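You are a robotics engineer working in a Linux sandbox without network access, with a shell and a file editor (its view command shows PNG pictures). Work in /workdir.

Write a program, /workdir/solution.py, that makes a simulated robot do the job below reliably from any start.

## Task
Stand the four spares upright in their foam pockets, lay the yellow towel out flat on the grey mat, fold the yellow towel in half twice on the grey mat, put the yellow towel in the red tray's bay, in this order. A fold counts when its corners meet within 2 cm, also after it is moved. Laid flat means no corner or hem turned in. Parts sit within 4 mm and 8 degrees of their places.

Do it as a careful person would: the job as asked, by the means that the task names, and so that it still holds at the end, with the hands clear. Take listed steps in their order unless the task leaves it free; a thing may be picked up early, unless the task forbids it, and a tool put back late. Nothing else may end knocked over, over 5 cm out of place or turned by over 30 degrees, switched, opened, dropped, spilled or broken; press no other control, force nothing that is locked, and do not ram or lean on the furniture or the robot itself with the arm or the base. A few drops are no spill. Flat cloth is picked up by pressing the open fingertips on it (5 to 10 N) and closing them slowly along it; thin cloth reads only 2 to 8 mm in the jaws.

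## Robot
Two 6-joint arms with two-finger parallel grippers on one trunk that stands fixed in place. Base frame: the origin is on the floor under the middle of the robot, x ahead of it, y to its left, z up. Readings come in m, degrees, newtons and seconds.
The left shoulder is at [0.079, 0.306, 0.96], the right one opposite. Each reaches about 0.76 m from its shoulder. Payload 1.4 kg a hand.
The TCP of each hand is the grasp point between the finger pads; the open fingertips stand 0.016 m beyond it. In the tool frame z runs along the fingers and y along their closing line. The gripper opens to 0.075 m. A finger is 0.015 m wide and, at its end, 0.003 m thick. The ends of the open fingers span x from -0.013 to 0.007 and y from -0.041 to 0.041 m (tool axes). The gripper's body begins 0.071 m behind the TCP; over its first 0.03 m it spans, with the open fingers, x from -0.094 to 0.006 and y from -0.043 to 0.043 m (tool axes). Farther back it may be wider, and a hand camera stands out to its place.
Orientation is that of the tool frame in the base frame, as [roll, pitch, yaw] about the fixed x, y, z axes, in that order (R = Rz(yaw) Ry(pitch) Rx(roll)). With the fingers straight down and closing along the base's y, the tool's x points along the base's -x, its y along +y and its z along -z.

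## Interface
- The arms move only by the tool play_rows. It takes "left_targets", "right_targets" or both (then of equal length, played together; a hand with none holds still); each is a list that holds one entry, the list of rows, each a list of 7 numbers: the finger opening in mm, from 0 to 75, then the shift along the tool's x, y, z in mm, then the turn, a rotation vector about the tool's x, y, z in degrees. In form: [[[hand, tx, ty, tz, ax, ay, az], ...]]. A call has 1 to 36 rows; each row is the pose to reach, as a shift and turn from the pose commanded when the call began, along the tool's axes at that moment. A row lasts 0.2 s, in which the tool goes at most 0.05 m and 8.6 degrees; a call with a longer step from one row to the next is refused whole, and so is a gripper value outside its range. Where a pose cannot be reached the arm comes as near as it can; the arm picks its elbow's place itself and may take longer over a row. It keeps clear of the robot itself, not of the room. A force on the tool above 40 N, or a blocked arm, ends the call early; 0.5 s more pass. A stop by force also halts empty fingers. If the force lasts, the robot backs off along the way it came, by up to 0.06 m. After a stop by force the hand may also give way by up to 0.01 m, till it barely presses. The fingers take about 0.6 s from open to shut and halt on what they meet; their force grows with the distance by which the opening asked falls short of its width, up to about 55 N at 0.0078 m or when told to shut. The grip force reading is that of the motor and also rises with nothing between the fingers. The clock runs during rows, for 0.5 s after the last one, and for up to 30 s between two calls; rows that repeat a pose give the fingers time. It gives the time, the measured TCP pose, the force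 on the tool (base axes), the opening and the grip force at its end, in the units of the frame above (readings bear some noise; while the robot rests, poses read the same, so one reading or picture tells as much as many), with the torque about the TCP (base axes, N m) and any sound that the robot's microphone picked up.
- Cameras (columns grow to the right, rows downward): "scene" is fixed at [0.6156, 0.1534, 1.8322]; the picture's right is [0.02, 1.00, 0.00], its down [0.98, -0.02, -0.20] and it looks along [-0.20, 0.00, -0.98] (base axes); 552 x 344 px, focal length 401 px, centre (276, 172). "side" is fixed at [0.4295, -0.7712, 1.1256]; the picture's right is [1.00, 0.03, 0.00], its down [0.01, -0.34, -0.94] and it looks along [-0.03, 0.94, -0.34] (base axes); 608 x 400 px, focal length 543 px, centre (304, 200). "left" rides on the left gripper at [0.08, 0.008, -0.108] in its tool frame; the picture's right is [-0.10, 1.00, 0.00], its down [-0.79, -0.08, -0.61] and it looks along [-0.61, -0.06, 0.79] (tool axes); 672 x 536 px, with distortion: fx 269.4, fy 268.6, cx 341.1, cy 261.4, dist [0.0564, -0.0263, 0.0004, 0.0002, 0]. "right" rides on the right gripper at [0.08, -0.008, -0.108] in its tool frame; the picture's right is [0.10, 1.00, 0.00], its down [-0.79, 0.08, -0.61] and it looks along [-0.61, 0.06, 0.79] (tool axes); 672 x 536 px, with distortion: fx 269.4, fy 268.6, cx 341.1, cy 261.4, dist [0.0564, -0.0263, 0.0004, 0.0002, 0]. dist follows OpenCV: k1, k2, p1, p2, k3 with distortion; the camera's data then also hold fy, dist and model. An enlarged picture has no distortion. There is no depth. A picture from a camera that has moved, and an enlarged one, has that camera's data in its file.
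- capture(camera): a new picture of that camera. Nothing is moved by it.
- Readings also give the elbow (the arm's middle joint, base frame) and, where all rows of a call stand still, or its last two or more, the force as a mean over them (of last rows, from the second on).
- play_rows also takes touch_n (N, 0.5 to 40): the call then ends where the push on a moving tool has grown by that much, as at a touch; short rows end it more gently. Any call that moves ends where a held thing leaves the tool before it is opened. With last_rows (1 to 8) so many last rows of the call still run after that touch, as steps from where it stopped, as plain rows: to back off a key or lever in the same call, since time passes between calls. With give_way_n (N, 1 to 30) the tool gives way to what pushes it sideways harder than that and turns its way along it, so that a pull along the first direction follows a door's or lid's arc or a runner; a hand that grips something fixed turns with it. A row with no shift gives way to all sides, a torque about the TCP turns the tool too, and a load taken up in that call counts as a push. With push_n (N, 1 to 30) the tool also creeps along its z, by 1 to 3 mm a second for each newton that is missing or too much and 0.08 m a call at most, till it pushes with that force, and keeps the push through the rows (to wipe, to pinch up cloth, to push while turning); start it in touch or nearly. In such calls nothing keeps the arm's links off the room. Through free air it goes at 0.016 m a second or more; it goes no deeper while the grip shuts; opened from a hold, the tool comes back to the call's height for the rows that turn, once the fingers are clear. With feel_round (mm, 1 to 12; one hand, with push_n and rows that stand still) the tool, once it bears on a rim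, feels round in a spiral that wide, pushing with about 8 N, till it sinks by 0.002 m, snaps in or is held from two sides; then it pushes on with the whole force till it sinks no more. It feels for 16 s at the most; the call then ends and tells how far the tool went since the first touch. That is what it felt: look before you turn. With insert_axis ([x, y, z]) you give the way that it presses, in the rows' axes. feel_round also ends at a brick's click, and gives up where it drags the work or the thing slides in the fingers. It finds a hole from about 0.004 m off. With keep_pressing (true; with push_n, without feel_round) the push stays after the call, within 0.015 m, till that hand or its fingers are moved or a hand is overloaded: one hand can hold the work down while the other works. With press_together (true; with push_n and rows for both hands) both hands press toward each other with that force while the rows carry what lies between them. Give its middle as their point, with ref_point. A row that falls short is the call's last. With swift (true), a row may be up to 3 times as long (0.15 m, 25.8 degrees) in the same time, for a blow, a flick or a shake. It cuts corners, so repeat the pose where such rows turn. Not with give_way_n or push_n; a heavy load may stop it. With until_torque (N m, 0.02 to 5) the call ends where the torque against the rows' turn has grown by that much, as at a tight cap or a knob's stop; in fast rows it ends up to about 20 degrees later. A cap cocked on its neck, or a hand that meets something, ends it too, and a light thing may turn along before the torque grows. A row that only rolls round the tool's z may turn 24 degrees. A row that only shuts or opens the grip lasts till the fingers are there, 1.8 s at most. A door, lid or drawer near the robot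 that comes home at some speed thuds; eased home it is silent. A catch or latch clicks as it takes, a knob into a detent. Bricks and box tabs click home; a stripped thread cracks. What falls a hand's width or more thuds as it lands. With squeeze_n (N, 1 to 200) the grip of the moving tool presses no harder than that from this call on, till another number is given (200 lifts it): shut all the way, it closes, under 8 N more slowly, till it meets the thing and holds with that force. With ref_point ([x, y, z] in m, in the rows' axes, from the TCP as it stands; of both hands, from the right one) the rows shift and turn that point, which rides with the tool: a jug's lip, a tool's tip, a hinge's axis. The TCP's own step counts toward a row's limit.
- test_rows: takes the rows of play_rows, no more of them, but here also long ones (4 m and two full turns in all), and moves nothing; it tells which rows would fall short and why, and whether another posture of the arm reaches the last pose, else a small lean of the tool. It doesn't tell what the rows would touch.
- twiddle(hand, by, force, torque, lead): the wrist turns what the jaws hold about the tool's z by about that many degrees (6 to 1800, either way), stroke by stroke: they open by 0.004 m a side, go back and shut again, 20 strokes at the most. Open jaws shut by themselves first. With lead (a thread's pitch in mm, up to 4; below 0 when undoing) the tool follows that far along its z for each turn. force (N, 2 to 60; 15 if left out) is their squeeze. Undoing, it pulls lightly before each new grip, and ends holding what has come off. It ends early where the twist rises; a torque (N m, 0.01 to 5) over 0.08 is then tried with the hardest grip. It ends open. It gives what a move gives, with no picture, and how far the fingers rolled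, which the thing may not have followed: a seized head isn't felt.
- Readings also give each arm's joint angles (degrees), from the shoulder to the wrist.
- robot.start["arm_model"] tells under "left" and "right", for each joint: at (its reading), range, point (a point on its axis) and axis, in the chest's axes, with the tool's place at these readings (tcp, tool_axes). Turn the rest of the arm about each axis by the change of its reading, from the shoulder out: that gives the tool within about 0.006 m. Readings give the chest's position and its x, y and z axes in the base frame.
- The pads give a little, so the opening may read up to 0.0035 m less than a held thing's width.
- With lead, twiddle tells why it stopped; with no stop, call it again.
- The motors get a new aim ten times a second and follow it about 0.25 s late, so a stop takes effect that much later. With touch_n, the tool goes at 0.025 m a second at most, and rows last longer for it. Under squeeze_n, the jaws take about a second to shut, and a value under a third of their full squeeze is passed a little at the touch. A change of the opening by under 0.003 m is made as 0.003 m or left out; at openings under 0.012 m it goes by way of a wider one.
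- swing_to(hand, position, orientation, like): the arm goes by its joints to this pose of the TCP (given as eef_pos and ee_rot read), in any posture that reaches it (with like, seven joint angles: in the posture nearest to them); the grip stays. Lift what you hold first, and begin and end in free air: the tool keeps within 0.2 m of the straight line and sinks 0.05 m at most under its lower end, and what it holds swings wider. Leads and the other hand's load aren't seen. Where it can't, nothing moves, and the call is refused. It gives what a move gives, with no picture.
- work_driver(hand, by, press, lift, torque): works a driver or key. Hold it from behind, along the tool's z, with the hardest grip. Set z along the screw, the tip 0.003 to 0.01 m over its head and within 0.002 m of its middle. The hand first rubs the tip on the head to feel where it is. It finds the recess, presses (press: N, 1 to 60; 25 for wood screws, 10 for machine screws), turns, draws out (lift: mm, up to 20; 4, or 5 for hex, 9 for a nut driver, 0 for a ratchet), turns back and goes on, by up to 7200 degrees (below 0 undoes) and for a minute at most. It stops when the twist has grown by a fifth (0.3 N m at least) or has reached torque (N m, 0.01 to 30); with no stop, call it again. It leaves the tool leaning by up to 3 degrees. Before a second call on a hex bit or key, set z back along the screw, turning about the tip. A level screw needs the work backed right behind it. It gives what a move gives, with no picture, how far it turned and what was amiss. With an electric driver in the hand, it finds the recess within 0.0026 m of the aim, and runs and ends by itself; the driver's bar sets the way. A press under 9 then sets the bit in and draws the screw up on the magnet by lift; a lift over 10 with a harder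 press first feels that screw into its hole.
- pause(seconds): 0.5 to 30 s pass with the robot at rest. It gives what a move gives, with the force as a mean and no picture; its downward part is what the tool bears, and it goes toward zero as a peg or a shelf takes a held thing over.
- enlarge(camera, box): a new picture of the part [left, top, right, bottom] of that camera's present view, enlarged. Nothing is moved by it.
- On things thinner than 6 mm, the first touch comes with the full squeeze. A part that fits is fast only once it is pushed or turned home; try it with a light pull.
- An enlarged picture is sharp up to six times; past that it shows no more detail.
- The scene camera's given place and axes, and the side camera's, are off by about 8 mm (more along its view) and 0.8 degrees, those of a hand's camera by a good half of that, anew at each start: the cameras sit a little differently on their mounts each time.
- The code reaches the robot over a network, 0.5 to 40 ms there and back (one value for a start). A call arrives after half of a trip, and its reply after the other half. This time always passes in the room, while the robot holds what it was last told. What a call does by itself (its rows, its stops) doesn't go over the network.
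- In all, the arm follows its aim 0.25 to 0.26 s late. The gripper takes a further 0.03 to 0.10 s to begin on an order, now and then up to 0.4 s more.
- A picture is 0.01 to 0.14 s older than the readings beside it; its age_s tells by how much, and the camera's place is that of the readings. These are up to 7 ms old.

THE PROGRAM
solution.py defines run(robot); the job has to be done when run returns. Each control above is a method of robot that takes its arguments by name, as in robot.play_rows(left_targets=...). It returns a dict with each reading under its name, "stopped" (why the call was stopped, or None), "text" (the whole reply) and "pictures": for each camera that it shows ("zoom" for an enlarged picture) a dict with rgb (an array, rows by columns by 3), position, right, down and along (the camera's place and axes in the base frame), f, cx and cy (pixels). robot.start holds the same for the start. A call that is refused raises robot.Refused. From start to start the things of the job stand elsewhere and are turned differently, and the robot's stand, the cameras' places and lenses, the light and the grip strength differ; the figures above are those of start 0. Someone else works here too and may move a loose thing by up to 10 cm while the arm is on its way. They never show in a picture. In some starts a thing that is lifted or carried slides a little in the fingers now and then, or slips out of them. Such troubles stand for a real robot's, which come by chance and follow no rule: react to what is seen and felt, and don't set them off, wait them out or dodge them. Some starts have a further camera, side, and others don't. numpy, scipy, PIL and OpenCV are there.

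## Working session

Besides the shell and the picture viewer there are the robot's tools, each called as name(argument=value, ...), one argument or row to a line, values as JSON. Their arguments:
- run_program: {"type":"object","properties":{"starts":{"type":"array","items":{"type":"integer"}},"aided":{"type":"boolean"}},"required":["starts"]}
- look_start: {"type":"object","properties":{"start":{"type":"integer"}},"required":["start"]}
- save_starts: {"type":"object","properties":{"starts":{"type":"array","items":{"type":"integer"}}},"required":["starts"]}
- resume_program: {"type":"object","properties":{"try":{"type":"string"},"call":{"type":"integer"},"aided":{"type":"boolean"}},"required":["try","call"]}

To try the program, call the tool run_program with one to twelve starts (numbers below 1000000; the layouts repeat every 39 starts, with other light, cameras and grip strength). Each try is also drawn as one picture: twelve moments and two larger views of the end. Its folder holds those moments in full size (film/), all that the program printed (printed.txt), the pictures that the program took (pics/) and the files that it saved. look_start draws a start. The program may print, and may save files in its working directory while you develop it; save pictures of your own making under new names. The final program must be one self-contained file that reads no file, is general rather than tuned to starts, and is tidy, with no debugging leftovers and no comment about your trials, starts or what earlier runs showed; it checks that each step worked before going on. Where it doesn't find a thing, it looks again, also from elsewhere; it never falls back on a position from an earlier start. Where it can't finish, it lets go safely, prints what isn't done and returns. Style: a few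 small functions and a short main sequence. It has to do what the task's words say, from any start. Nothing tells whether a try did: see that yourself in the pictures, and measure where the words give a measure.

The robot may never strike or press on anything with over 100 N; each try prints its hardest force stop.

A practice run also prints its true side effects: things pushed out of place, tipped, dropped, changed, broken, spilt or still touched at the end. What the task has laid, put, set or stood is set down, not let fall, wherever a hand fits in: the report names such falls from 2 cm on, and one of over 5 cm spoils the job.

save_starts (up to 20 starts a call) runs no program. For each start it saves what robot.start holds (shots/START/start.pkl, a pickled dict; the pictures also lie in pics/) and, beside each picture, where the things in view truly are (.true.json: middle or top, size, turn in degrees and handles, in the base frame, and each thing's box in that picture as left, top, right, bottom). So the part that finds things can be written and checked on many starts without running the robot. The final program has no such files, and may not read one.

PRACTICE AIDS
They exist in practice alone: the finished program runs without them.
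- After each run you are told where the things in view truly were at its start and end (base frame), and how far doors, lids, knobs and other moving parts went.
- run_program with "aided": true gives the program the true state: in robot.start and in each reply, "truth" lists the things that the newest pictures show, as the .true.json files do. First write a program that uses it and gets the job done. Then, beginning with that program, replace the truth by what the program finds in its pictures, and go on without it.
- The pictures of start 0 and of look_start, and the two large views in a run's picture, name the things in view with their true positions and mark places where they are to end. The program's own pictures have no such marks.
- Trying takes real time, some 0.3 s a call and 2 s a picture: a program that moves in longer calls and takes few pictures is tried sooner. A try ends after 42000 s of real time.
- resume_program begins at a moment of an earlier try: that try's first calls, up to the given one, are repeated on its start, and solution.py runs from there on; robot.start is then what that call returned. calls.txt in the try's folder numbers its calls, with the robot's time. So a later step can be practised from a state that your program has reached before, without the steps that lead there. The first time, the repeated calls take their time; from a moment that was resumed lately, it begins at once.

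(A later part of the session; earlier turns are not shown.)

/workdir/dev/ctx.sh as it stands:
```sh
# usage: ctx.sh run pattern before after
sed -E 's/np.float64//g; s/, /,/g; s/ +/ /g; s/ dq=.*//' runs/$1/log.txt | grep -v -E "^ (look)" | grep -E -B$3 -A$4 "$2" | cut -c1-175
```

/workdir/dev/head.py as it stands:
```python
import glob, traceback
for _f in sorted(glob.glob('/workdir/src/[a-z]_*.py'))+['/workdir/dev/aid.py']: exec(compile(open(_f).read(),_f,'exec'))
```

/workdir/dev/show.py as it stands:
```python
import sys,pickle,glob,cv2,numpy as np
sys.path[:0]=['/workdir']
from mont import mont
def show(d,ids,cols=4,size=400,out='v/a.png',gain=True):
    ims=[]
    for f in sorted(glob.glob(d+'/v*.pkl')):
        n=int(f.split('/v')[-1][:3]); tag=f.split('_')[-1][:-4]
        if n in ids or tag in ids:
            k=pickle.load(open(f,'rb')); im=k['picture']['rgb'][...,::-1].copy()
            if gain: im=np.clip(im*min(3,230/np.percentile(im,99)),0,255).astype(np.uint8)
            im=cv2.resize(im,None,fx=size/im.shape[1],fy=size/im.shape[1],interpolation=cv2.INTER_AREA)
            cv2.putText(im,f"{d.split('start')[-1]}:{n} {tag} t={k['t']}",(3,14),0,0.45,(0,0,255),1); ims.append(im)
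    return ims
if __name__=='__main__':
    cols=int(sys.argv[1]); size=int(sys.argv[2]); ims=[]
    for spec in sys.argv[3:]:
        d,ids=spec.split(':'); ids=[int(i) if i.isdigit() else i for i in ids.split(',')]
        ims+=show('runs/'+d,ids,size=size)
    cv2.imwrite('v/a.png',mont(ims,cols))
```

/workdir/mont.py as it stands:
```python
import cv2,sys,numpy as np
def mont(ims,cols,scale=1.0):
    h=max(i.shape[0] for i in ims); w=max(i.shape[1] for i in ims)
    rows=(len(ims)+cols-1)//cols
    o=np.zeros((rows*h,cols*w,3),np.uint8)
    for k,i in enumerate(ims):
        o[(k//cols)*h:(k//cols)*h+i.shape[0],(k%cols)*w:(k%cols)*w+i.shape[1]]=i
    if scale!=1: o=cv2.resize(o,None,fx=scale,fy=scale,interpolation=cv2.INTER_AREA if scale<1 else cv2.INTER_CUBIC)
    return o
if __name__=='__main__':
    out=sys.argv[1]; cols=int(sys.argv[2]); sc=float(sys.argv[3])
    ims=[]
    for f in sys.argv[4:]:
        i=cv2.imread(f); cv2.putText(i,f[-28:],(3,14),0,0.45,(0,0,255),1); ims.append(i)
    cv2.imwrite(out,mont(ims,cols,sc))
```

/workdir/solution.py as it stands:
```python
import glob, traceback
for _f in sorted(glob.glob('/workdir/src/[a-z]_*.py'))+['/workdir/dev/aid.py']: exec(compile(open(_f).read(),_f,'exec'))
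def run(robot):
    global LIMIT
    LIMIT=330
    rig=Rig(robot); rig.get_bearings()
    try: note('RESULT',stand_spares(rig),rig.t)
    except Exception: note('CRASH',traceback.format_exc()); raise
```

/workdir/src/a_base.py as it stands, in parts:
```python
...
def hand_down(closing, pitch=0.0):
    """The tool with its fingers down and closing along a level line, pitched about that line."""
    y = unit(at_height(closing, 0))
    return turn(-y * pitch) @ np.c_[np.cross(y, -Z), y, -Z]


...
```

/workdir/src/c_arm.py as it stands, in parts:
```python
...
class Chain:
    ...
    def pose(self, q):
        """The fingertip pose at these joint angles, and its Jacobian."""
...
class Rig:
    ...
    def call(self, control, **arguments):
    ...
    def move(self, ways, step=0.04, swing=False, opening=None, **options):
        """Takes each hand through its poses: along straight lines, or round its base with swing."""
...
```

```bash
cd /workdir; echo "--- 12"; sh dev/ctx.sh 015_start12 "TROUBLE.*(round|fingers)" 8 0;  echo "--- 13"; sh dev/ctx.sh 015_start13 "TROUBLE.*(round)" 8 0; echo "--- 14"; sh dev/ctx.sh 015_start14 "TROUBLE.*seen" 7 0; echo "--- 22"; sh dev/ctx.sh 015_start22 "TROUBLE.*seen" 7 0; grep -c SHORT runs/015_*/log.txt | tr '\n' ' '; grep -h SHORT runs/015_*/log.txt | cut -c1-200 | head -20
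```

```text
--- 12
 view 118 near
 hold 1.68 [0. 0.3 0.3] [-0.2 0.9 -0.4] 0.0349
SPARE hold solder reel t=209.1 at [ 0.224 -0.106 0.84 ] tilt 0.9 seat [ 2.9 -0.1 80.7] False | true tilt 1 foot 0.822 err [ 1. -1.2 0.7]
 line 0.46 foam [0.4 0.2 0.5] off [ 2.8 -0.1 65.7] rot [ 0.9 -0.5 0.6]
STOP stopped in row 6 (right hand): the held thing left the tool; the commanded pose is now the measured one
 t=211.3 right p=[ 0.2179 -0.1063 0.8 ] e=[-1.6 -2.2 11.6] r=[-0. 0.3 -0.4] tilt=10 F=[ 1. -1.1 0.8] w=0.005 g=0.0
 grip 212.2 [(0.035,0.0)] None
 t=213.7 right p=[ 0.2195 -0.1056 0.851 ] e=[1.5 1. 1. ] r=[ 0.2 -0.3 -0.2] tilt=10 F=[ 0.3 -0.4 -1.6] w=0.035 g=0.1
TROUBLE 213.7 the solder reel is not in the fingers
--
 view 124 near
 find capacitor [0.2879 0.4292 0.7709] 0 [(0,1.96),(0,1.92),(0,1.93),(90,-0.17),(90,-0.2),(95,-0.03),(86,-0.26),(180,1.01)]
SPARE approach capacitor t=223.9 at [0.288 0.429 0.771] tilt 0.3 seat [ 68.5 701.8 3.8] False | true tilt 0 foot 0.744 err [-0.3 -0.1 1.9]
plan capacitor left stand price 0.07 tries 1 pick tilt 0 place tilt 0 open 0.020 [ 0.2634 -0.0207 0.76 ]
 t=227.2 left p=[0.281 0.4231 0.7582] e=[-5. -5.5 -6.6] r=[-0.9 0.8 -0.9] tilt=1 F=[0. 0.1 0.3] w=0.049 g=0.1
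 t=227.9 left p=[0.2825 0.4238 0.7597] e=[-3.5 -4.8 -5.2] r=[-0.8 0.7 -1. ] tilt=1 F=[ 0.1 -0.2 -2.2] w=0.049 g=0.0
 grip 228.8 [(0.0589,0.0)] None
 t=230.4 left p=[0.286 0.4221 0.8112] e=[ 2.6 -2.2 -0.1] r=[-0.2 -0.7 -0.7] tilt=1 F=[-0.1 0.5 -2.5] w=0.0589 g=0.1
TROUBLE 230.4 the fingers did not get round the capacitor
--
 view 136 near
 find flux jar [0.3982 0.0259 0.7525] 1 [(1,1.48),(1,1.47),(1,1.44),(90,0.06),(90,-1.13),(66,0.45),(116,-1.08),(180,-0.53)]
SPARE approach flux jar t=250.2 at [0.398 0.026 0.753] tilt 0.7 seat [177.5 186.5 -6.1] False | true tilt 0 foot 0.735 err [ 0.8 -0.3 0.5]
plan flux jar left stand price 0.06 tries 1 pick tilt 1 place tilt 0 open 0.020 [0.3984 0.0243 0.7517]
 t=252.8 left p=[0.3871 0.0288 0.7469] e=[-9.9 1.3 -7.9] r=[ 1.2 0.6 -0.5] tilt=1 F=[0.2 0. 1. ] w=0.0619 g=0.1
 t=253.9 left p=[0.387 0.0265 0.7472] e=[-10. -1.1 -7.6] r=[ 0.3 1.1 -0.3] tilt=1 F=[-0.5 1.4 -2.2] w=0.0619 g=0.1
 grip 254.8 [(0.0718,0.0)] None
 t=256.4 left p=[0.3778 0.0192 0.7974] e=[-10.3 -5.9 -1.4] r=[-0. 0.8 -1.3] tilt=1 F=[ 0.4 -0.5 -2.9] w=0.0718 g=0.0
TROUBLE 256.4 the fingers did not get round the flux jar
--- 13
 view 155 near
 find capacitor [ 0.3407 -0.0248 0.749 ] 90 [(0,-0.11),(43,-0.1),(32,-0.11),(90,1.94),(90,0.87),(90,1.88),(90,0.84),(180,-0.31)]
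SPARE approach capacitor t=315.8 at [ 0.341 -0.025 0.749] tilt 89.9 seat [-30.9 308.9 -18. ] False | true tilt 90 foot 0.731 err [ 0.6 -0.7 -1. ]
plan capacitor right stand price 0.81 tries 1 pick tilt 45 place tilt 45 open 0.020 [ 0.3382 -0.0227 0.76 ]
 t=318.0 right p=[ 0.3283 -0.0367 0.7395] e=[-5.3 -5.1 -2.5] r=[-1. 0.8 -0. ] tilt=44 F=[-3.1 -3.3 8.1] w=0.0497 g=0.1
 t=318.8 right p=[ 0.328 -0.0357 0.7396] e=[-5.6 -4.2 -2.3] r=[-0.8 0.8 0.2] tilt=44 F=[-8.4 -6.4 11.7] w=0.0497 g=0.1
 grip 319.5 [(0.0595,0.0)] None
 t=321.0 right p=[ 0.3332 -0.0285 0.7941] e=[5.6 4.5 4. ] r=[ 1. -0.6 0.1] tilt=46 F=[ 0.7 -0.8 -2.4] w=0.0598 g=0.1
TROUBLE 321.0 the fingers did not get round the capacitor
--- 14
SPARE survey solder reel t=163.8 at [ 0.394 -0.034 0.758] tilt 6.7 seat [160.2 -22.7 -0.7] False | true tilt 0 foot 0.739 err [ 0.7 -0.9 2.4]
SPARE survey capacitor t=163.8 at [0.466 0.477 0.766] tilt 0.4 seat [234.3 653.8 -0.7] False | true tilt 0 foot 0.744 err [ 1. 1.9 -2.7]
plan capacitor left stand price 0.01 tries 1 pick tilt 0 place tilt 0 open 0.020 [ 0.3502 -0.091 0.764 ]
 t=170.6 left p=[0.4662 0.4748 0.8111] e=[ 0.9 -0.3 0.7] r=[-0. -0.3 -0.3] tilt=1 F=[0. 0.5 1.5] w=0.0492 g=0.1
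 view 79 left
 view 80 near
 find capacitor [0.459 0.508 0.7681] 0 [(0,-0.65),(24,-0.87),(25,-1.04),(90,-0.94),(90,-1.13),(92,-1.12),(88,-1.15),(180,-1.02)]
TROUBLE 170.6 the capacitor is not where it was seen
--- 22
 find capacitor [ 0.4476 -0.2461 0.7537] 90 [(0,0.06),(28,0.31),(31,0.23),(90,1.02),(90,0.7),(90,0.96),(89,0.78),(180,0.38)]
SPARE released capacitor t=310.0 at [ 0.448 -0.246 0.754] tilt 89.8 seat [ 99.3 25. -13.3] False | true tilt 90 foot 0.735 err [-1. 0.3 -0.3]
plan capacitor right stand price 0.78 tries 17 pick tilt 45 place tilt 45 open 0.020 [ 0.4485 -0.2447 0.764 ]
 t=315.1 right p=[ 0.4334 -0.2487 0.7924] e=[-4.5 -1.5 -4.3] r=[-0.6 1.2 0. ] tilt=44 F=[ 0.5 -0.5 2.2] w=0.0499 g=0.0
 view 139 right
 view 140 near
 find capacitor [ 0.4509 -0.2463 0.7536] 90 [(0,-0.39),(5,-0.36),(30,-0.53),(90,0.28),(90,-0.03),(90,0.22),(92,-0.05),(180,-0.5)]
TROUBLE 315.1 the capacitor is not where it was seen
runs/015_start0/log.txt:0 runs/015_start1/log.txt:0 runs/015_start12/log.txt:0 runs/015_start13/log.txt:0 runs/015_start14/log.txt:0 runs/015_start19/log.txt:1 runs/015_start2/log.txt:0 runs/015_start21/log.txt:0 runs/015_start22/log.txt:0 runs/015_start3/log.txt:0 runs/015_start5/log.txt:0 runs/015_start9/log.txt:0 SHORT right ["row 3 (row 3: the arm would meet the robot's body; short by 0.005 m and 0.0 degrees)"]
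```

```bash
cd /workdir; grep -E "^   t=.* left" runs/015_start12/log.txt | sed -E 's/ +/ /g; s/ w=.* dq/ dq/; s/ r=.*tilt/ tilt/' | cut -c1-150 | tail -42; grep -E "^   (t=|look).* right" runs/015_start1/log.txt | sed -E 's/ +/ /g; s/ w=.* dq/ dq/; s/ r=.*tilt/ tilt/' | cut -c1-150 | sed -n 1,22p
```

```text
 t=109.5 left p=[0.395 0.0284 0.7471] e=[-0.1 0.6 -0.4] tilt=1 F=[-0.5 0.7 1.9] dq=[-0.2 -0.2 0.5 -0.4 -0.2 0.3]
 t=111.9 left p=[0.3945 0.0306 0.7925] e=[-1.1 2. -3. ] tilt=1 F=[ 0. 0. -1.6] dq=[-0.1 0.3 0.3 -0. 0. 0.2]
 t=115.5 left p=[0.3965 0.0219 0.8036] e=[-2.3 -2.9 0.7] tilt=1 F=[0. 0.1 1.2] dq=[ 0.5 0. -0.2 0.3 0.2 0.2]
 t=118.1 left p=[0.3986 0.0235 0.7518] e=[-0.5 -1.3 -1.5] tilt=1 F=[0.6 0.1 1.2] dq=[ 0.1 0.1 0.1 -0.4 -0.1 0.1]
 t=118.8 left p=[0.3983 0.024 0.7524] e=[-0.7 -0.8 -0.9] tilt=1 F=[-2.6 0.6 -0.1] dq=[ 0.2 0.1 0. -0.1 0.1 0.2]
 t=122.0 left p=[0.394 0.0305 0.7688] e=[-2.9 2.8 -5.6] tilt=1 F=[ 3.8 -3.4 -1.4] dq=[ 0. 0.6 0.3 0.1 0. -0.5]
 t=124.4 left p=[0.3933 0.0271 0.7823] e=[-1.1 -0.2 -1.8] tilt=1 F=[-3. 3.2 -1. ] dq=[ 0.1 0.3 -0.1 0.1 -0.1 -0.8]
 t=126.1 left p=[0.3932 0.0292 0.7525] e=[0.1 0.8 1. ] tilt=1 F=[ 1. -0.7 4.3] dq=[ 0.1 -0. -0.2 0.4 0.5 0.5]
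 t=128.6 left p=[0.3907 0.0309 0.796 ] e=[-1.7 1.8 -3.1] tilt=1 F=[-0.3 0.7 -2.3] dq=[-0. 0.3 0.3 0. 0.1 0.2]
 t=132.0 left p=[0.3975 0.0259 0.8028] e=[-0.4 -1.3 -0.8] tilt=1 F=[1.1 1. 1.6] dq=[ 0.1 0. 0.1 -0.3 -0.1 0.2]
 t=134.5 left p=[0.3984 0.0272 0.7544] e=[ 0.7 -0.7 0. ] tilt=1 F=[0.7 0.4 1.1] dq=[-0.1 -0.3 0.5 -0.6 -0.1 0.2]
 t=137.5 left p=[0.397 0.0292 0.7704] e=[-2.4 2.1 -5.4] tilt=0 F=[ 0. 0.3 -2.1] dq=[-0.1 0.6 0.3 -0.1 -0.1 -0. ]
 t=139.7 left p=[0.3959 0.0271 0.7816] e=[-1.3 1.5 -1.7] tilt=13 F=[ 3.8 -2.6 -1.4] dq=[ 0. 0.2 0.1 0.1 0.1 -0.3]
 t=141.4 left p=[0.3958 0.0265 0.7527] e=[-1.4 1.4 0.7] tilt=2 F=[-5.5 2.1 3.2] dq=[ 0.1 -0.9 1.5 -0.9 0.4 0.1]
 t=143.9 left p=[0.3905 0.0297 0.7923] e=[-1.7 1.7 -3. ] tilt=1 F=[-0.1 -1. -3.1] dq=[-0. 0.4 0.1 0.1 -0. -0.1]
 t=147.5 left p=[0.3963 0.0278 0.8046] e=[-0.4 -0.1 1.1] tilt=1 F=[ 0.1 -0.3 1.6] dq=[ 0. -0.3 0.3 -0.1 0. 0.4]
 t=150.0 left p=[0.3949 0.0285 0.752 ] e=[-1.6 0.3 -2.7] tilt=1 F=[ 0.8 -0.5 1.4] dq=[ 0.1 -0.1 0.8 -0.7 -0.1 -0.1]
 t=150.8 left p=[0.3946 0.0288 0.7522] e=[-1.9 0.6 -2.5] tilt=0 F=[-5.1 2.2 -0.3] dq=[ 0.1 0. 0.6 -0.4 0. -0.2]
 t=154.1 left p=[0.3888 0.0338 0.7678] e=[-5. 4.4 -6.7] tilt=1 F=[ 0.9 -1.3 -1.6] dq=[-0. 0.7 0.6 0.2 0.1 0.4]
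 t=155.5 left p=[0.3918 0.0286 0.7871] e=[-0.1 -0.1 0.6] tilt=3 F=[ 4.2 -2.1 -1.1] dq=[-0.1 0.1 -0.3 0.3 -0.4 -0.3]
 t=157.2 left p=[0.3912 0.0292 0.7516] e=[-0.7 0.5 -1.5] tilt=0 F=[ 0.2 -1.3 2.7] dq=[ 0.1 -0.1 0.6 -0.5 0.2 0.1]
 t=159.4 left p=[0.388 0.0309 0.7958] e=[-2.6 1.2 -3.2] tilt=1 F=[-0.8 0.5 -2. ] dq=[ 0.1 0.3 0.3 0.1 -0. 0. ]
 t=165.2 left p=[0.1105 0.5141 0.9853] e=[-2.1 0.5 5.3] tilt=1 F=[ 1. -0.9 -1.7] dq=[ 0.1 -1.1 -0.3 0.3 0.7 -0.3]
 t=171.2 left p=[0.3225 0.3417 0.8044] e=[-2.1 -1.1 -2.9] tilt=23 F=[0.7 0.6 2.1] dq=[ 0. 0.5 0.2 -0.2 -0.3 -0.1]
 t=173.8 left p=[0.3226 0.3432 0.7546] e=[-2.4 -0.7 -3.3] tilt=23 F=[ 0.5 -0.7 1.5] dq=[-0. 0.6 0.2 -0.4 -0.2 -0. ]
 t=174.5 left p=[0.3252 0.3436 0.7565] e=[ 0.2 -0.3 -1.4] tilt=23 F=[-0.7 0.6 -2.4] dq=[-0. 0.4 -0.1 -0.2 -0.1 -0.3]
 t=177.7 left p=[0.3258 0.3428 0.78 ] e=[ 0.3 -0.1 -0.1] tilt=23 F=[ 0.3 1.2 -3.6] dq=[-0.1 0.1 -0.2 0. -0.2 -0.5]
 t=183.6 left p=[ 0.2623 -0.0188 0.8269] e=[ 0.1 -0. -3.9] tilt=1 F=[ 2. -4.3 -1.1] dq=[ 0. 0.2 0.5 -0.8 0.2 0.6]
 t=186.2 left p=[ 0.2598 -0.0163 0.7619] e=[-3. 3.3 3.6] tilt=3 F=[-2.6 2.1 5.9] dq=[ 0.2 -0.6 0.4 0.9 0. -0.3]
 t=187.0 left p=[ 0.2601 -0.0166 0.762 ] e=[-2.8 3.1 3.7] tilt=3 F=[-3.6 5.2 5.6] dq=[ 0.2 -0.5 0.1 1.1 0.1 -0.7]
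 t=190.3 left p=[ 0.2588 -0.014 0.8107] e=[-0.5 2. -2.5] tilt=2 F=[-0.7 -0.1 -2.3] dq=[-0.2 0.3 0.2 0. -0.1 0.1]
 t=197.5 left p=[0.1115 0.514 0.9828] e=[-1.1 0.4 2.8] tilt=1 F=[ 0.6 -1.4 -2. ] dq=[ 0.3 -0.6 -0.2 0.1 0.7 0.2]
 t=223.9 left p=[0.281 0.4238 0.8018] e=[-5.1 -5.5 -7.5] tilt=2 F=[-0.1 0.1 1. ] dq=[ 0.4 1. 1.1 -0.7 -0.4 -0.5]
 t=227.2 left p=[0.281 0.4231 0.7582] e=[-5. -5.5 -6.6] tilt=1 F=[0. 0.1 0.3] dq=[ 0.4 1. 0.9 -0.8 -0.5 -0.5]
 t=227.9 left p=[0.2825 0.4238 0.7597] e=[-3.5 -4.8 -5.2] tilt=1 F=[ 0.1 -0.2 -2.2] dq=[ 0.4 0.9 0.5 -0.4 -0.4 -0.6]
 t=230.4 left p=[0.286 0.4221 0.8112] e=[ 2.6 -2.2 -0.1] tilt=1 F=[-0.1 0.5 -2.5] dq=[ 0.4 -0.2 0.2 -0.5 -0.5 -0.3]
 t=233.7 left p=[0.1132 0.5119 0.9797] e=[ 0.6 -1.7 -0.3] tilt=1 F=[-0.1 -0.9 -1.8] dq=[ 0.7 -0. 0.2 0.2 0.5 -0.3]
 t=250.2 left p=[0.3876 0.0211 0.8036] e=[-9.9 -6.1 0.5] tilt=2 F=[0.7 1.6 1. ] dq=[ 1.1 -1.6 2.8 -1.6 -0.8 0.2]
 t=252.8 left p=[0.3871 0.0288 0.7469] e=[-9.9 1.3 -7.9] tilt=1 F=[0.2 0. 1. ] dq=[ 0.9 0.2 1.8 -0.7 0.5 0.4]
 t=253.9 left p=[0.387 0.0265 0.7472] e=[-10. -1.1 -7.6] tilt=1 F=[-0.5 1.4 -2.2] dq=[ 0.7 0.2 1.7 -0.9 -0.5 0.4]
 t=256.4 left p=[0.3778 0.0192 0.7974] e=[-10.3 -5.9 -1.4] tilt=1 F=[ 0.4 -0.5 -2.9] dq=[ 1.3 -0.3 0.9 -0.1 -0.5 -0.1]
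 t=263.8 left p=[0.111 0.5119 0.9812] e=[-1.5 -1.8 1.2] tilt=1 F=[-0.6 -1.9 -2.1] dq=[ 0.4 -0.4 0.1 0.3 0.5 -0.9]
 t=4.4 right p=[ 0.2714 -0.3567 0.978 ] e=[-1.1 -0. -2. ] tilt=1 F=[-2.7 1.6 -2.4] dq=[0.3 0.4 0.2 0.1 0.6 0.5]
 t=11.4 right p=[ 0.3899 -0.05 0.9365] e=[-0.1 -0.7 1.5] tilt=2 F=[-4.6 -4.3 -2.1] dq=[-0.2 -0.3 0.1 0. -0.4 -0.6]
 look right 214 d [ 4.6 0.4 -1.7] [-1.8 -1.9 1.6] sd [0.8 0.4 0.5]
 t=13.7 right p=[ 0.4423 -0.0384 0.8654] e=[2.3 1. 0.4] tilt=0 F=[-5.8 -3.7 -1.4] dq=[ 0.1 0.4 -0.9 0.1 0.3 -0.6]
 look right 127 d [2.1 2.9 1.2] [ 0.1 -0.1 -0.7] sd [2.1 0.7 0.8]
 t=15.5 right p=[ 0.4114 -0.0399 0.842 ] e=[ 1.4 -0.6 -3. ] tilt=0 F=[5.4 3.3 0.3] dq=[-0.2 0.7 -0.5 0.1 -0.1 0.3]
 look right 108 d [-2.5 2.2 0.7] [-0.4 0. 0.3] sd [1. 0.4 0.8]
 t=19.7 right p=[ 0.2722 -0.3548 0.9837] e=[-0.3 1.9 3.7] tilt=1 F=[ 0.1 0.8 -2.8] dq=[ 0.5 -0.7 -0.3 0.4 0.2 0.4]
 t=55.9 right p=[0.2913 0.1015 0.8059] e=[-1.2 1.6 1.4] tilt=0 F=[0.3 0. 1.1] dq=[ 0.2 -0.4 0.4 -0.4 -0.2 -0.3]
 look right 67 d [-2.5 -2.6 -2.3] [-0.3 0.2 -0.3] sd [0.4 1.2 1. ]
 t=58.0 right p=[0.2917 0.0999 0.7512] e=[-1.3 0. -2.9] tilt=0 F=[-0.9 -0.6 1.1] dq=[ 0.1 0.7 -0.7 0.4 -0. 0.5]
 t=58.7 right p=[0.2908 0.0975 0.7468] e=[-2.1 -2.4 -7.2] tilt=1 F=[ 2.9 5.9 -1.7] dq=[ 0.1 0.6 0.7 -0.6 0.1 0.4]
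 t=61.0 right p=[0.2923 0.0973 0.7979] e=[ 0.2 -0. 1.3] tilt=0 F=[-0.7 -1.6 -2. ] dq=[ 0. -0.4 0.4 -0.3 0.2 0.1]
 t=65.1 right p=[ 0.273 -0.3568 0.9793] e=[ 0.5 -0.1 -0.7] tilt=0 F=[-3.3 1.2 -2.3] dq=[-0. 0.6 -0.3 0.2 -0.1 -0.1]
 t=81.1 right p=[ 0.2198 -0.2188 0.8084] e=[-2.4 -1.5 -0.6] tilt=28 F=[ 0.7 -0.9 1.3] dq=[-0.1 0.3 0.1 0.2 -0.3 -0.1]
 look right 101 d [-0.4 0.6 1.2] [ 0.7 -0.5 -0.6] sd [0.4 1.2 1.4]
 t=85.2 right p=[ 0.2716 -0.3556 0.9818] e=[-1. 1.1 1.8] tilt=0 F=[-0.4 0.6 -2.3] dq=[ 0.4 -0.5 0. 0.2 0.3 0.1]
 t=125.0 right p=[0.3364 0.0402 0.8063] e=[-1.1 2.3 1. ] tilt=0 F=[1.1 0.2 2.1] dq=[ 0.1 -0.2 -0. -0.1 -0.4 -0.1]
 look right 67 d [-0.3 -1.5 -2.6] [-0.5 0.2 0.4] sd [1. 0.9 1.2]
 t=127.3 right p=[0.337 0.0368 0.7527] e=[ 0.6 0.3 -0.8] tilt=0 F=[0.4 0.5 1.2] dq=[ 0. 0.2 -0.2 -0. 0.1 -0.2]
 look right 61 d [ 0.7 -1.2 0.6] [-0. -0. -0.1] sd [0.8 0.6 1.2]
 t=130.4 right p=[0.3363 0.0346 0.7673] e=[-1.6 -1.3 -7.2] tilt=0 F=[ 0.5 -0.1 -3.2] dq=[ 0. 0.9 0.1 -0.4 -0. 0. ]
```

```bash
cd /workdir; grep -n -E "view .* zoom|^MOVED|find (flux|capac)" runs/015_start1/log.txt | sed -E 's/np.float64//g' | cut -c1-110 | sed -n 1,26p; python3 dev/show.py 3 620 015_start1:7,29,30,33,36,38 015_start2:149,152 015_start22:140
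```

```text
25:   view 7 zoom
26:MOVED [(0.1768018018018018), (0.07575757575757576)]
27:   view 8 zoom
29:   view 9 zoom
31:   view 10 zoom
32:   find flux jar [0.281  0.4683 0.7649] 15 [(0, -0.03), (15, 0.32), (21, 0.22), (90, -0.09), (90, -0.99), (
33:   view 11 zoom
34:   find flux jar [0.2842 0.4429 0.7648] 14 [(0, 0.1), (14, 0.17), (10, 0.02), (90, -0.19), (90, -1.12), (55
35:   view 12 zoom
36:   find flux jar [ 0.2335 -0.2294  0.7601] 34 [(0, 0.54), (34, 0.9), (34, 0.82), (90, 0.66), (90, -0.76), (
37:   view 13 zoom
39:   view 14 zoom
40:   find capacitor [0.2936 0.46   0.7613] 97 [(0, -0.54), (27, -0.46), (51, -0.33), (90, 0.06), (90, -0.06),
41:   view 15 zoom
42:   find capacitor [0.29   0.4431 0.7604] 91 [(0, -0.43), (6, -0.24), (41, -0.18), (90, -0.09), (90, -0.34),
46:   find capacitor [0.5839 0.4678 0.7681] 2 [(0, 1.09), (2, 1.14), (2, 1.11), (90, 0.65), (90, 0.04), (109, 
103:   view 29 zoom
104:MOVED [(0.17792792792792791), (0.07142857142857142)]
105:   view 30 zoom
107:   view 31 zoom
109:   view 32 zoom
110:   find flux jar [0.3004 0.454  0.7639] 10 [(0, 0.03), (11, 0.16), (10, 0.21), (90, -0.07), (90, -1.12), (
111:   view 33 zoom
112:   find flux jar [0.285  0.4572 0.7658] 17 [(0, -0.08), (17, 0.08), (12, -0.2), (90, 0.01), (90, -0.77), (
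113:   view 34 zoom
114:   find flux jar [ 0.2358 -0.2284  0.7591] 28 [(0, 0.58), (28, 0.93), (33, 0.88), (90, 0.65), (90, -0.87),
```

View /workdir/v/a.png

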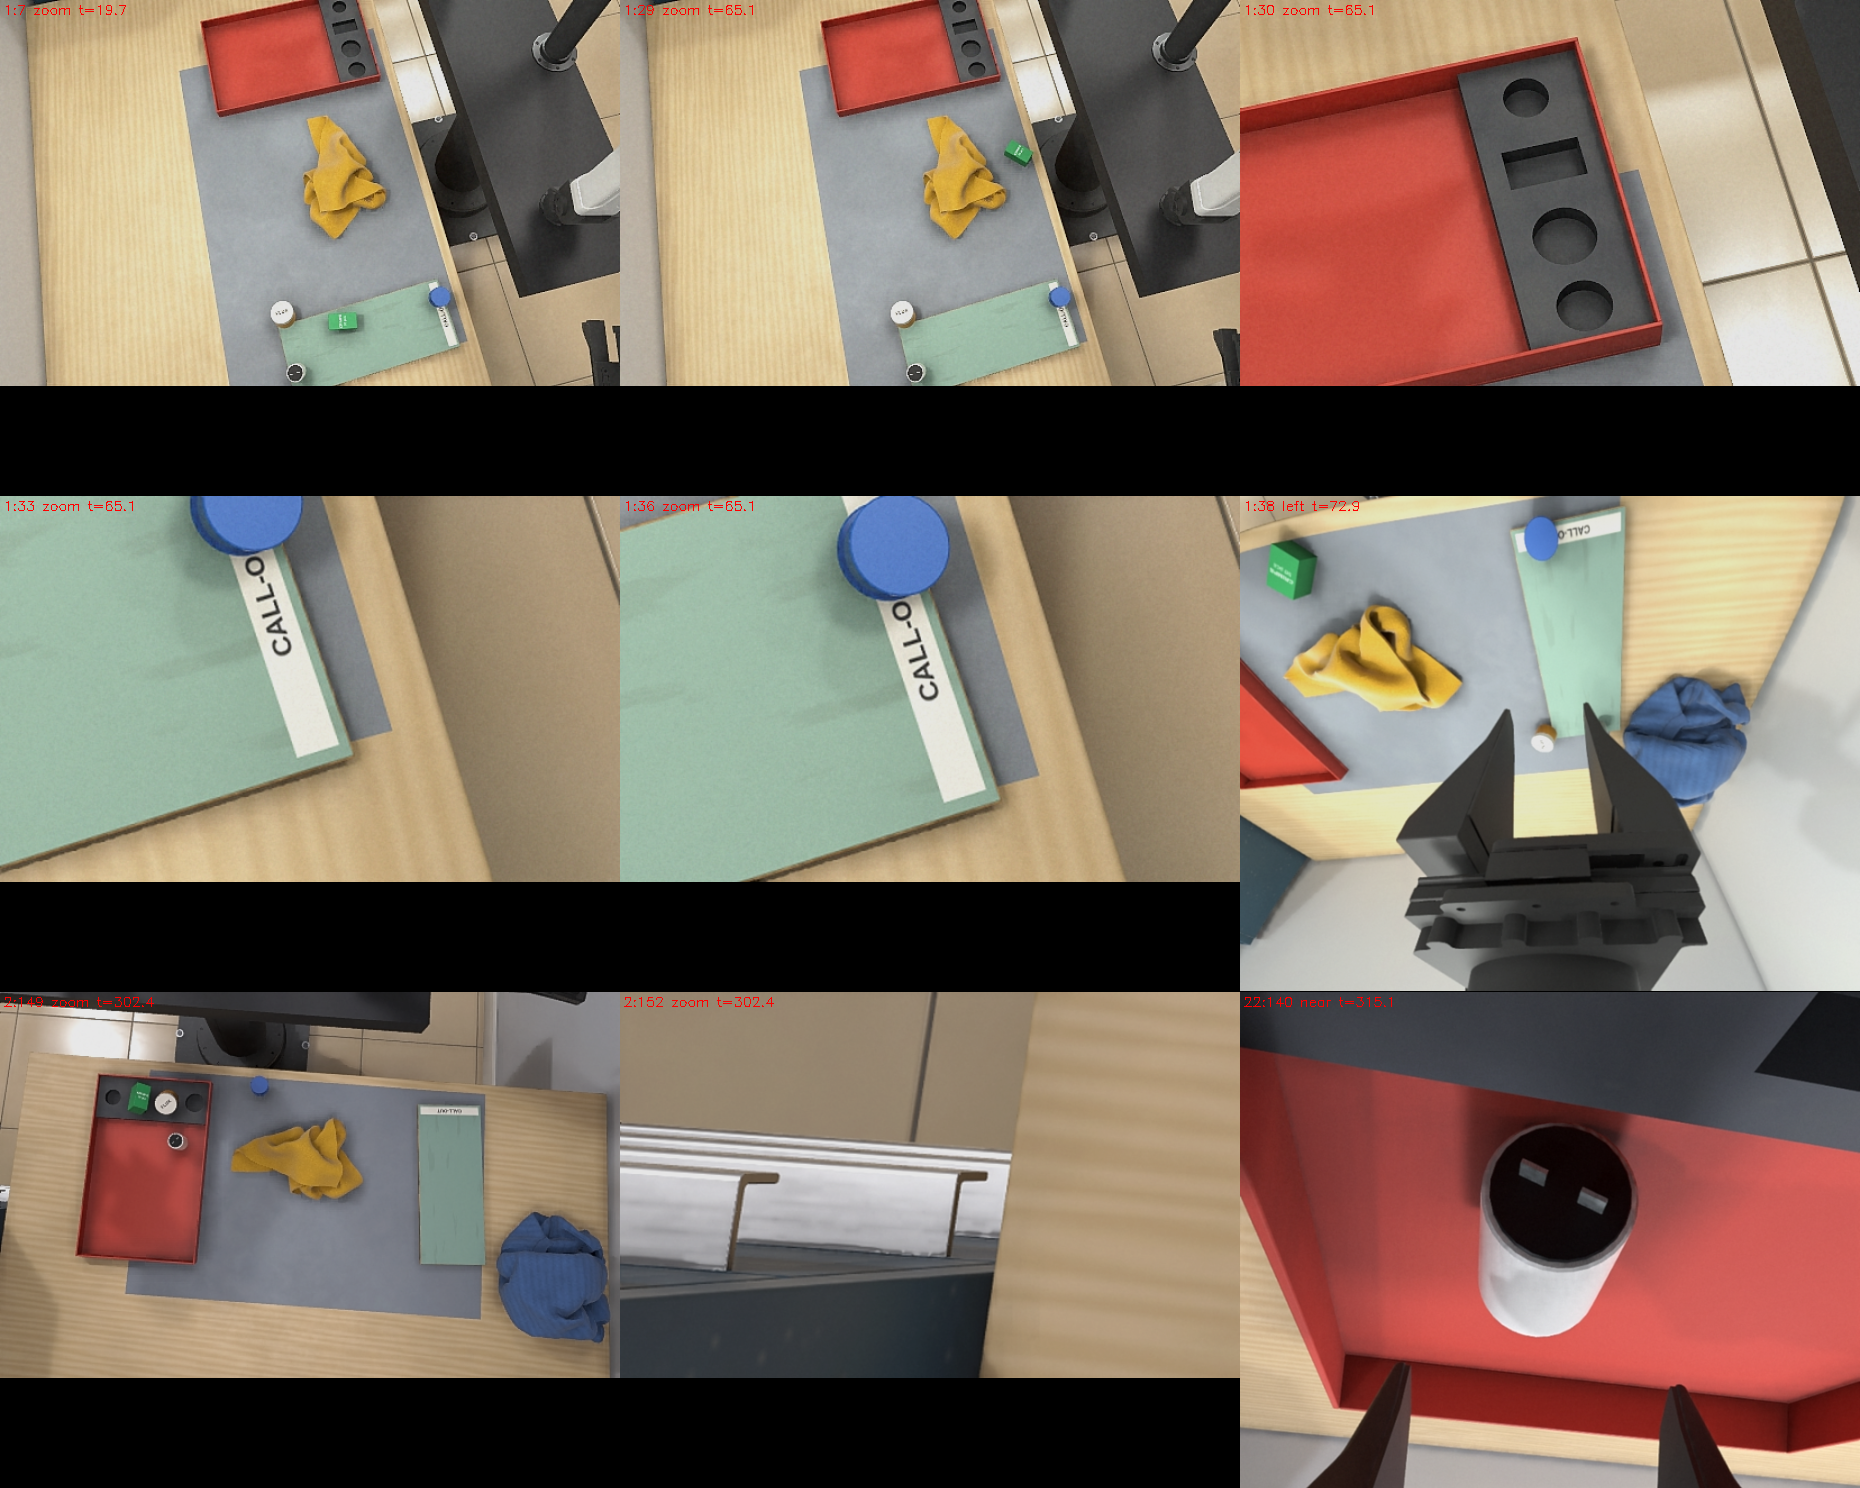

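```bash
cd /workdir; cat dev/head.py > solution.py; cat >> solution.py <<'EOF'
def run(robot):
    rig=Rig(robot); data=[]
    def raw(tag,offs,base):
        t={}
        for h,a in rig.arm.items():
            poses=[a.stated.pose(base[h]+np.radians(o)*np.ones(6)*SG)[0] for o in offs]; t[h+'_targets']=[[a.row(p,0.05) for p in poses]]
            a.command=poses[-1]
        r=rig.call('play_rows',**t)
        data.append(dict(tag=tag,t=r['t'],stop=r['stopped'],off=np.ones(6)*offs[-1]*SG,**{h:dict(q=np.degrees(a.q+a.play-base[h]),F=np.r_[a.force,r[h+'_wrist_torque']],J=a.stated.pose(a.q)[1]) for h,a in rig.arm.items()}))
    SG=np.array([1,1,-1,1,1,1])
    for x,y,z in ((0.30,0.2,0.91),(0.48,0.25,0.90)):
        rig.move({h:(np.array([x,SIDE[h]*y,z]),hand_down(Y)) for h in HANDS})
        base={h:a.q.copy() for h,a in rig.arm.items()}
        raw('ramp',[-1,-2,-3],base); raw('ramp',[-2,-1,0,1,2],base); raw('wait',[2],base); raw('wait',[2]*8,base)
        o=2
        for i in range(14): o-=0.3; raw('down',[o],base)
        for i in range(14): o+=0.3; raw('up',[o],base)
        for i in range(6): o+=0.1; raw('fine',[o],base)
        raw('jump',[-1],base); raw('wait',[-1],base); raw('jump',[2.5],base); raw('wait',[2.5],base)
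        raw('slow',list(np.linspace(2.5,-1,12)[1:]),base); raw('slow',list(np.linspace(-1,2.5,12)[1:]),base)
        raw('fast',[0,-3],base); raw('fast',[0,3],base)
        for s in (1,-1):
            raw('ramp',[0,3*s],base); raw('dither',[s*S*a*(-1)**(i+1) for i,a in enumerate((2.2,1.9,1.65,1.4,1.2,1.0,0.8,0.6)) for S in [SLACK/SLACK[1]] for _ in (0,1)]+[0],base)
    pickle.dump(data,open('data.pkl','wb'))
EOF
```

```text
(no output)
```

run_program(
  starts=[1,2,9,12,14,19],
)

```text
start 1: the program ran to its end; ended at 108 s after 102 calls; force stops 0; side effects: none; picture: runs/016_start1/film.png
truly, at the start (base frame, m): small solder reel middle [0.298, 0.396, 0.761], turned -142.0 degrees; flux jar middle [0.591, 0.357, 0.757], turned -177.0 degrees; crimp box middle [0.485, 0.395, 0.76], turned -100.0 degrees; white run capacitor middle [0.586, 0.46, 0.772], turned -178.0 degrees; yellow towel middle [0.426, 0.121, 0.758], its own corners [[0.442, 0.208, 0.738], [0.499, 0.115, 0.739], [0.462, -0.029, 0.738], [0.478, 0.184, 0.765]], 26% lying open; grey mat top [0.49, 0.135, 0.735], turned -90.0 degrees; red tray's bay top [0.507, -0.195, 0.739], turned -90.0 degrees; red call-out tray middle [0.465, -0.195, 0.75], turned -90.0 degrees; narrow spares board middle [0.445, 0.432, 0.739], turned -88.0 degrees
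truly, at the end (base frame, m): small solder reel middle [0.298, 0.396, 0.761], turned -142.0 degrees; flux jar middle [0.591, 0.357, 0.757], turned -177.0 degrees; crimp box middle [0.485, 0.395, 0.76], turned -100.0 degrees; white run capacitor middle [0.586, 0.46, 0.772], turned -178.0 degrees; yellow towel middle [0.426, 0.121, 0.758], its own corners [[0.442, 0.208, 0.738], [0.499, 0.115, 0.739], [0.462, -0.029, 0.738], [0.478, 0.184, 0.765]], 26% lying open; grey mat top [0.49, 0.135, 0.735], turned -90.0 degrees; red tray's bay top [0.507, -0.195, 0.739], turned -90.0 degrees; red call-out tray middle [0.465, -0.195, 0.75], turned -90.0 degrees; narrow spares board middle [0.445, 0.432, 0.739], turned -88.0 degrees; insulating tape middle [0.7, -0.59, 0.969], turned 0.0 degrees; blue t-shirt middle [0.626, 0.617, 0.781], its own corners (two of the hem, then the upper outer ends) [[0.669, 0.715, 0.737], [0.65, 0.683, 0.736], [0.586, 0.714, 0.766], [0.6, 0.713, 0.739]], the middle of its top edge [0.605, 0.558, 0.814], 12% lying open

start 2: the program ran to its end; ended at 107 s after 102 calls; force stops 0; side effects: none; picture: runs/016_start2/film.png
truly, at the start (base frame, m): small solder reel middle [0.307, 0.483, 0.761], turned 177.0 degrees; flux jar middle [0.338, 0.59, 0.757], turned -53.0 degrees; crimp box middle [0.485, 0.467, 0.76], turned 26.0 degrees; white run capacitor middle [0.479, 0.536, 0.772], turned -145.0 degrees; yellow towel middle [0.426, 0.221, 0.758], its own corners [[0.442, 0.308, 0.738], [0.499, 0.215, 0.739], [0.462, 0.071, 0.738], [0.478, 0.284, 0.765]], 26% lying open; grey mat top [0.49, 0.235, 0.735], turned -90.0 degrees; red tray's bay top [0.507, -0.095, 0.739], turned -90.0 degrees; red call-out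 tray middle [0.465, -0.095, 0.75], turned -90.0 degrees; narrow spares board middle [0.454, 0.516, 0.739], turned -87.0 degrees
truly, at the end (base frame, m): small solder reel middle [0.307, 0.483, 0.761], turned 177.0 degrees; flux jar middle [0.338, 0.59, 0.757], turned -53.0 degrees; crimp box middle [0.485, 0.467, 0.76], turned 26.0 degrees; white run capacitor middle [0.479, 0.536, 0.772], turned -145.0 degrees; yellow towel middle [0.426, 0.221, 0.758], its own corners [[0.442, 0.308, 0.738], [0.499, 0.215, 0.739], [0.462, 0.071, 0.738], [0.478, 0.284, 0.765]], 26% lying open; grey mat top [0.49, 0.235, 0.735], turned -90.0 degrees; red tray's bay top [0.507, -0.095, 0.739], turned -90.0 degrees; red call-out tray middle [0.465, -0.095, 0.75], turned -90.0 degrees; narrow spares board middle [0.454, 0.516, 0.739], turned -87.0 degrees; insulating tape middle [0.7, -0.49, 0.969], turned 0.0 degrees; insulating tape middle [0.7, -0.57, 0.969], turned 0.0 degrees

start 9: the program ran to its end; ended at 108 s after 102 calls; force stops 0; side effects: none; picture: runs/016_start9/film.png
truly, at the start (base frame, m): small solder reel middle [0.246, 0.474, 0.761], turned 13.0 degrees; flux jar middle [0.343, 0.463, 0.761], turned 143.0 degrees; crimp box middle [0.494, 0.369, 0.76], turned 7.0 degrees; white run capacitor middle [0.373, 0.39, 0.772], turned -50.0 degrees; yellow towel middle [0.326, 0.121, 0.758], its own corners [[0.342, 0.208, 0.738], [0.399, 0.115, 0.739], [0.362, -0.029, 0.738], [0.378, 0.184, 0.765]], 26% lying open; grey mat top [0.39, 0.135, 0.735], turned -90.0 degrees; red tray's bay top [0.407, -0.195, 0.739], turned -90.0 degrees; narrow spares board middle [0.339, 0.429, 0.739], turned -89.0 degrees; red call-out tray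 middle [0.365, -0.195, 0.75], turned -90.0 degrees
truly, at the end (base frame, m): small solder reel middle [0.246, 0.474, 0.761], turned 13.0 degrees; flux jar middle [0.343, 0.463, 0.761], turned 143.0 degrees; crimp box middle [0.494, 0.369, 0.76], turned 7.0 degrees; white run capacitor middle [0.373, 0.39, 0.772], turned -50.0 degrees; yellow towel middle [0.326, 0.121, 0.758], its own corners [[0.342, 0.208, 0.738], [0.399, 0.115, 0.739], [0.362, -0.029, 0.738], [0.378, 0.184, 0.765]], 26% lying open; grey mat top [0.39, 0.135, 0.735], turned -90.0 degrees; red tray's bay top [0.407, -0.195, 0.739], turned -90.0 degrees; red call-out tray middle [0.365, -0.195, 0.75], turned -90.0 degrees; narrow spares board middle [0.339, 0.429, 0.739], turned -89.0 degrees; blue t-shirt middle [0.526, 0.617, 0.781], its own corners (two of the hem, then the upper outer ends) [[0.569, 0.715, 0.737], [0.55, 0.683, 0.736], [0.486, 0.714, 0.766], [0.5, 0.713, 0.739]], the middle of its top edge [0.505, 0.558, 0.814], 12% lying open

start 12: the program ran to its end; ended at 107 s after 102 calls; force stops 0; side effects: none; picture: runs/016_start12/film.png
truly, at the start (base frame, m): small solder reel middle [0.329, 0.34, 0.757], turned 164.0 degrees; flux jar middle [0.217, 0.479, 0.761], turned 115.0 degrees; crimp box middle [0.342, 0.489, 0.758], turned 3.0 degrees; white run capacitor middle [0.292, 0.424, 0.772], turned -178.0 degrees; yellow towel middle [0.326, 0.121, 0.758], its own corners [[0.342, 0.208, 0.738], [0.399, 0.115, 0.739], [0.362, -0.029, 0.738], [0.378, 0.184, 0.765]], 26% lying open; grey mat top [0.39, 0.135, 0.735], turned -90.0 degrees; red tray's bay top [0.407, -0.195, 0.739], turned -90.0 degrees; narrow spares board middle [0.363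, 0.417, 0.739], turned -91.0 degrees; red call-out tray middle [0.365, -0.195, 0.75], turned -90.0 degrees; blue t-shirt middle [0.526, 0.617, 0.781], its own corners (two of the hem, then the upper outer ends) [[0.569, 0.715, 0.737], [0.55, 0.683, 0.736], [0.486, 0.714, 0.766], [0.5, 0.713, 0.739]], the middle of its top edge [0.505, 0.558, 0.814], 12% lying open
truly, at the end (base frame, m): small solder reel middle [0.329, 0.34, 0.757], turned 164.0 degrees; flux jar middle [0.217, 0.479, 0.761], turned 115.0 degrees; crimp box middle [0.342, 0.489, 0.758], turned 3.0 degrees; white run capacitor middle [0.292, 0.424, 0.772], turned -178.0 degrees; yellow towel middle [0.326, 0.121, 0.758], its own corners [[0.342, 0.208, 0.738], [0.399, 0.115, 0.739], [0.362, -0.029, 0.738], [0.378, 0.184, 0.765]], 26% lying open; grey mat top [0.39, 0.135, 0.735], turned -90.0 degrees; red tray's bay top [0.407, -0.195, 0.739], turned -90.0 degrees; red call-out tray middle [0.365, -0.195, 0.75], turned -90.0 degrees; narrow spares board middle [0.363, 0.417, 0.739], turned -91.0 degrees; insulating tape middle [0.6, -0.59, 0.969], turned 0.0 degrees; blue t-shirt middle [0.526, 0.617, 0.781], its own corners (two of the hem, then the upper outer ends) [[0.569, 0.715, 0.737], [0.55, 0.683, 0.736], [0.486, 0.714, 0.766], [0.5, 0.713, 0.739]], the middle of its top edge [0.505, 0.558, 0.814], 12% lying open; insulating tape middle [0.6, -0.67, 0.969], turned 0.0 degrees

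start 14: the program ran to its end; ended at 109 s after 102 calls; force stops 0; side effects: none; picture: runs/016_start14/film.png
truly, at the start (base frame, m): small solder reel middle [0.343, 0.455, 0.761], turned 37.0 degrees; flux jar middle [0.229, 0.564, 0.761], turned 179.0 degrees; crimp box middle [0.297, 0.59, 0.758], turned -174.0 degrees; white run capacitor middle [0.459, 0.476, 0.772], turned -3.0 degrees; yellow towel middle [0.326, 0.221, 0.758], its own corners [[0.342, 0.308, 0.738], [0.399, 0.215, 0.739], [0.362, 0.071, 0.738], [0.378, 0.284, 0.765]], 26% lying open; grey mat top [0.39, 0.235, 0.735], turned -90.0 degrees; red tray's bay top [0.407, -0.095, 0.739], turned -90.0 degrees; red call-out tray middle [0.365, -0.095, 0.75], turned -90.0 degrees; narrow spares board middle [0.369, 0.518, 0.739], turned -88.0 degrees
truly, at the end (base frame, m): small solder reel middle [0.343, 0.455, 0.761], turned 37.0 degrees; flux jar middle [0.229, 0.564, 0.761], turned 179.0 degrees; crimp box middle [0.297, 0.59, 0.758], turned -174.0 degrees; white run capacitor middle [0.459, 0.476, 0.772], turned -3.0 degrees; yellow towel middle [0.326, 0.221, 0.758], its own corners [[0.342, 0.308, 0.738], [0.399, 0.215, 0.739], [0.362, 0.071, 0.738], [0.378, 0.284, 0.765]], 26% lying open; grey mat top [0.39, 0.235, 0.735], turned -90.0 degrees; red tray's bay top [0.407, -0.095, 0.739], turned -90.0 degrees; insulating tape middle [0.6, -0.49, 0.969], turned 0.0 degrees; red call-out tray middle [0.365, -0.095, 0.75], turned -90.0 degrees; narrow spares board middle [0.369, 0.518, 0.739], turned -88.0 degrees

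start 19: the program ran to its end; ended at 110 s after 102 calls; force stops 0; side effects: none; picture: runs/016_start19/film.png
truly, at the start (base frame, m): small solder reel middle [0.441, 0.374, 0.761], turned -160.0 degrees; flux jar middle [0.205, 0.498, 0.757], turned 9.0 degrees; crimp box middle [0.275, 0.359, 0.76], turned 126.0 degrees; white run capacitor middle [0.436, 0.461, 0.772], turned -180.0 degrees; yellow towel middle [0.326, 0.121, 0.758], its own corners [[0.342, 0.208, 0.738], [0.399, 0.115, 0.739], [0.362, -0.029, 0.738], [0.378, 0.184, 0.765]], 26% lying open; grey mat top [0.39, 0.135, 0.735], turned -90.0 degrees; red tray's bay top [0.407, -0.195, 0.739], turned -90.0 degrees; narrow spares board middle [0.344, 0.423, 0.739], turned -88.0 degrees; red call-out tray middle [0.365, -0.195, 0.75], turned -90.0 degrees; blue t-shirt middle [0.526, 0.617, 0.781], its own corners (two of the hem, then the upper outer ends) [[0.569, 0.715, 0.737], [0.55, 0.683, 0.736], [0.486, 0.714, 0.766], [0.5, 0.713, 0.739]], the middle of its top edge [0.505, 0.558, 0.814], 12% lying open
truly, at the end (base frame, m): small solder reel middle [0.441, 0.374, 0.761], turned -160.0 degrees; flux jar middle [0.205, 0.498, 0.757], turned 9.0 degrees; crimp box middle [0.275, 0.359, 0.76], turned 126.0 degrees; white run capacitor middle [0.436, 0.461, 0.772], turned -180.0 degrees; yellow towel middle [0.326, 0.121, 0.758], its own corners [[0.342, 0.208, 0.738], [0.399, 0.115, 0.739], [0.362, -0.029, 0.738], [0.378, 0.184, 0.765]], 26% lying open; grey mat top [0.39, 0.135, 0.735], turned -90.0 degrees; red tray's bay top [0.407, -0.195, 0.739], turned -90.0 degrees; red call-out tray middle [0.365, -0.195, 0.75], turned -90.0 degrees; narrow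 spares board middle [0.344, 0.423, 0.739], turned -88.0 degrees; insulating tape middle [0.6, -0.59, 0.969], turned 0.0 degrees; blue t-shirt middle [0.526, 0.617, 0.781], its own corners (two of the hem, then the upper outer ends) [[0.569, 0.715, 0.737], [0.55, 0.683, 0.736], [0.486, 0.714, 0.766], [0.5, 0.713, 0.739]], the middle of its top edge [0.505, 0.558, 0.814], 12% lying open
```

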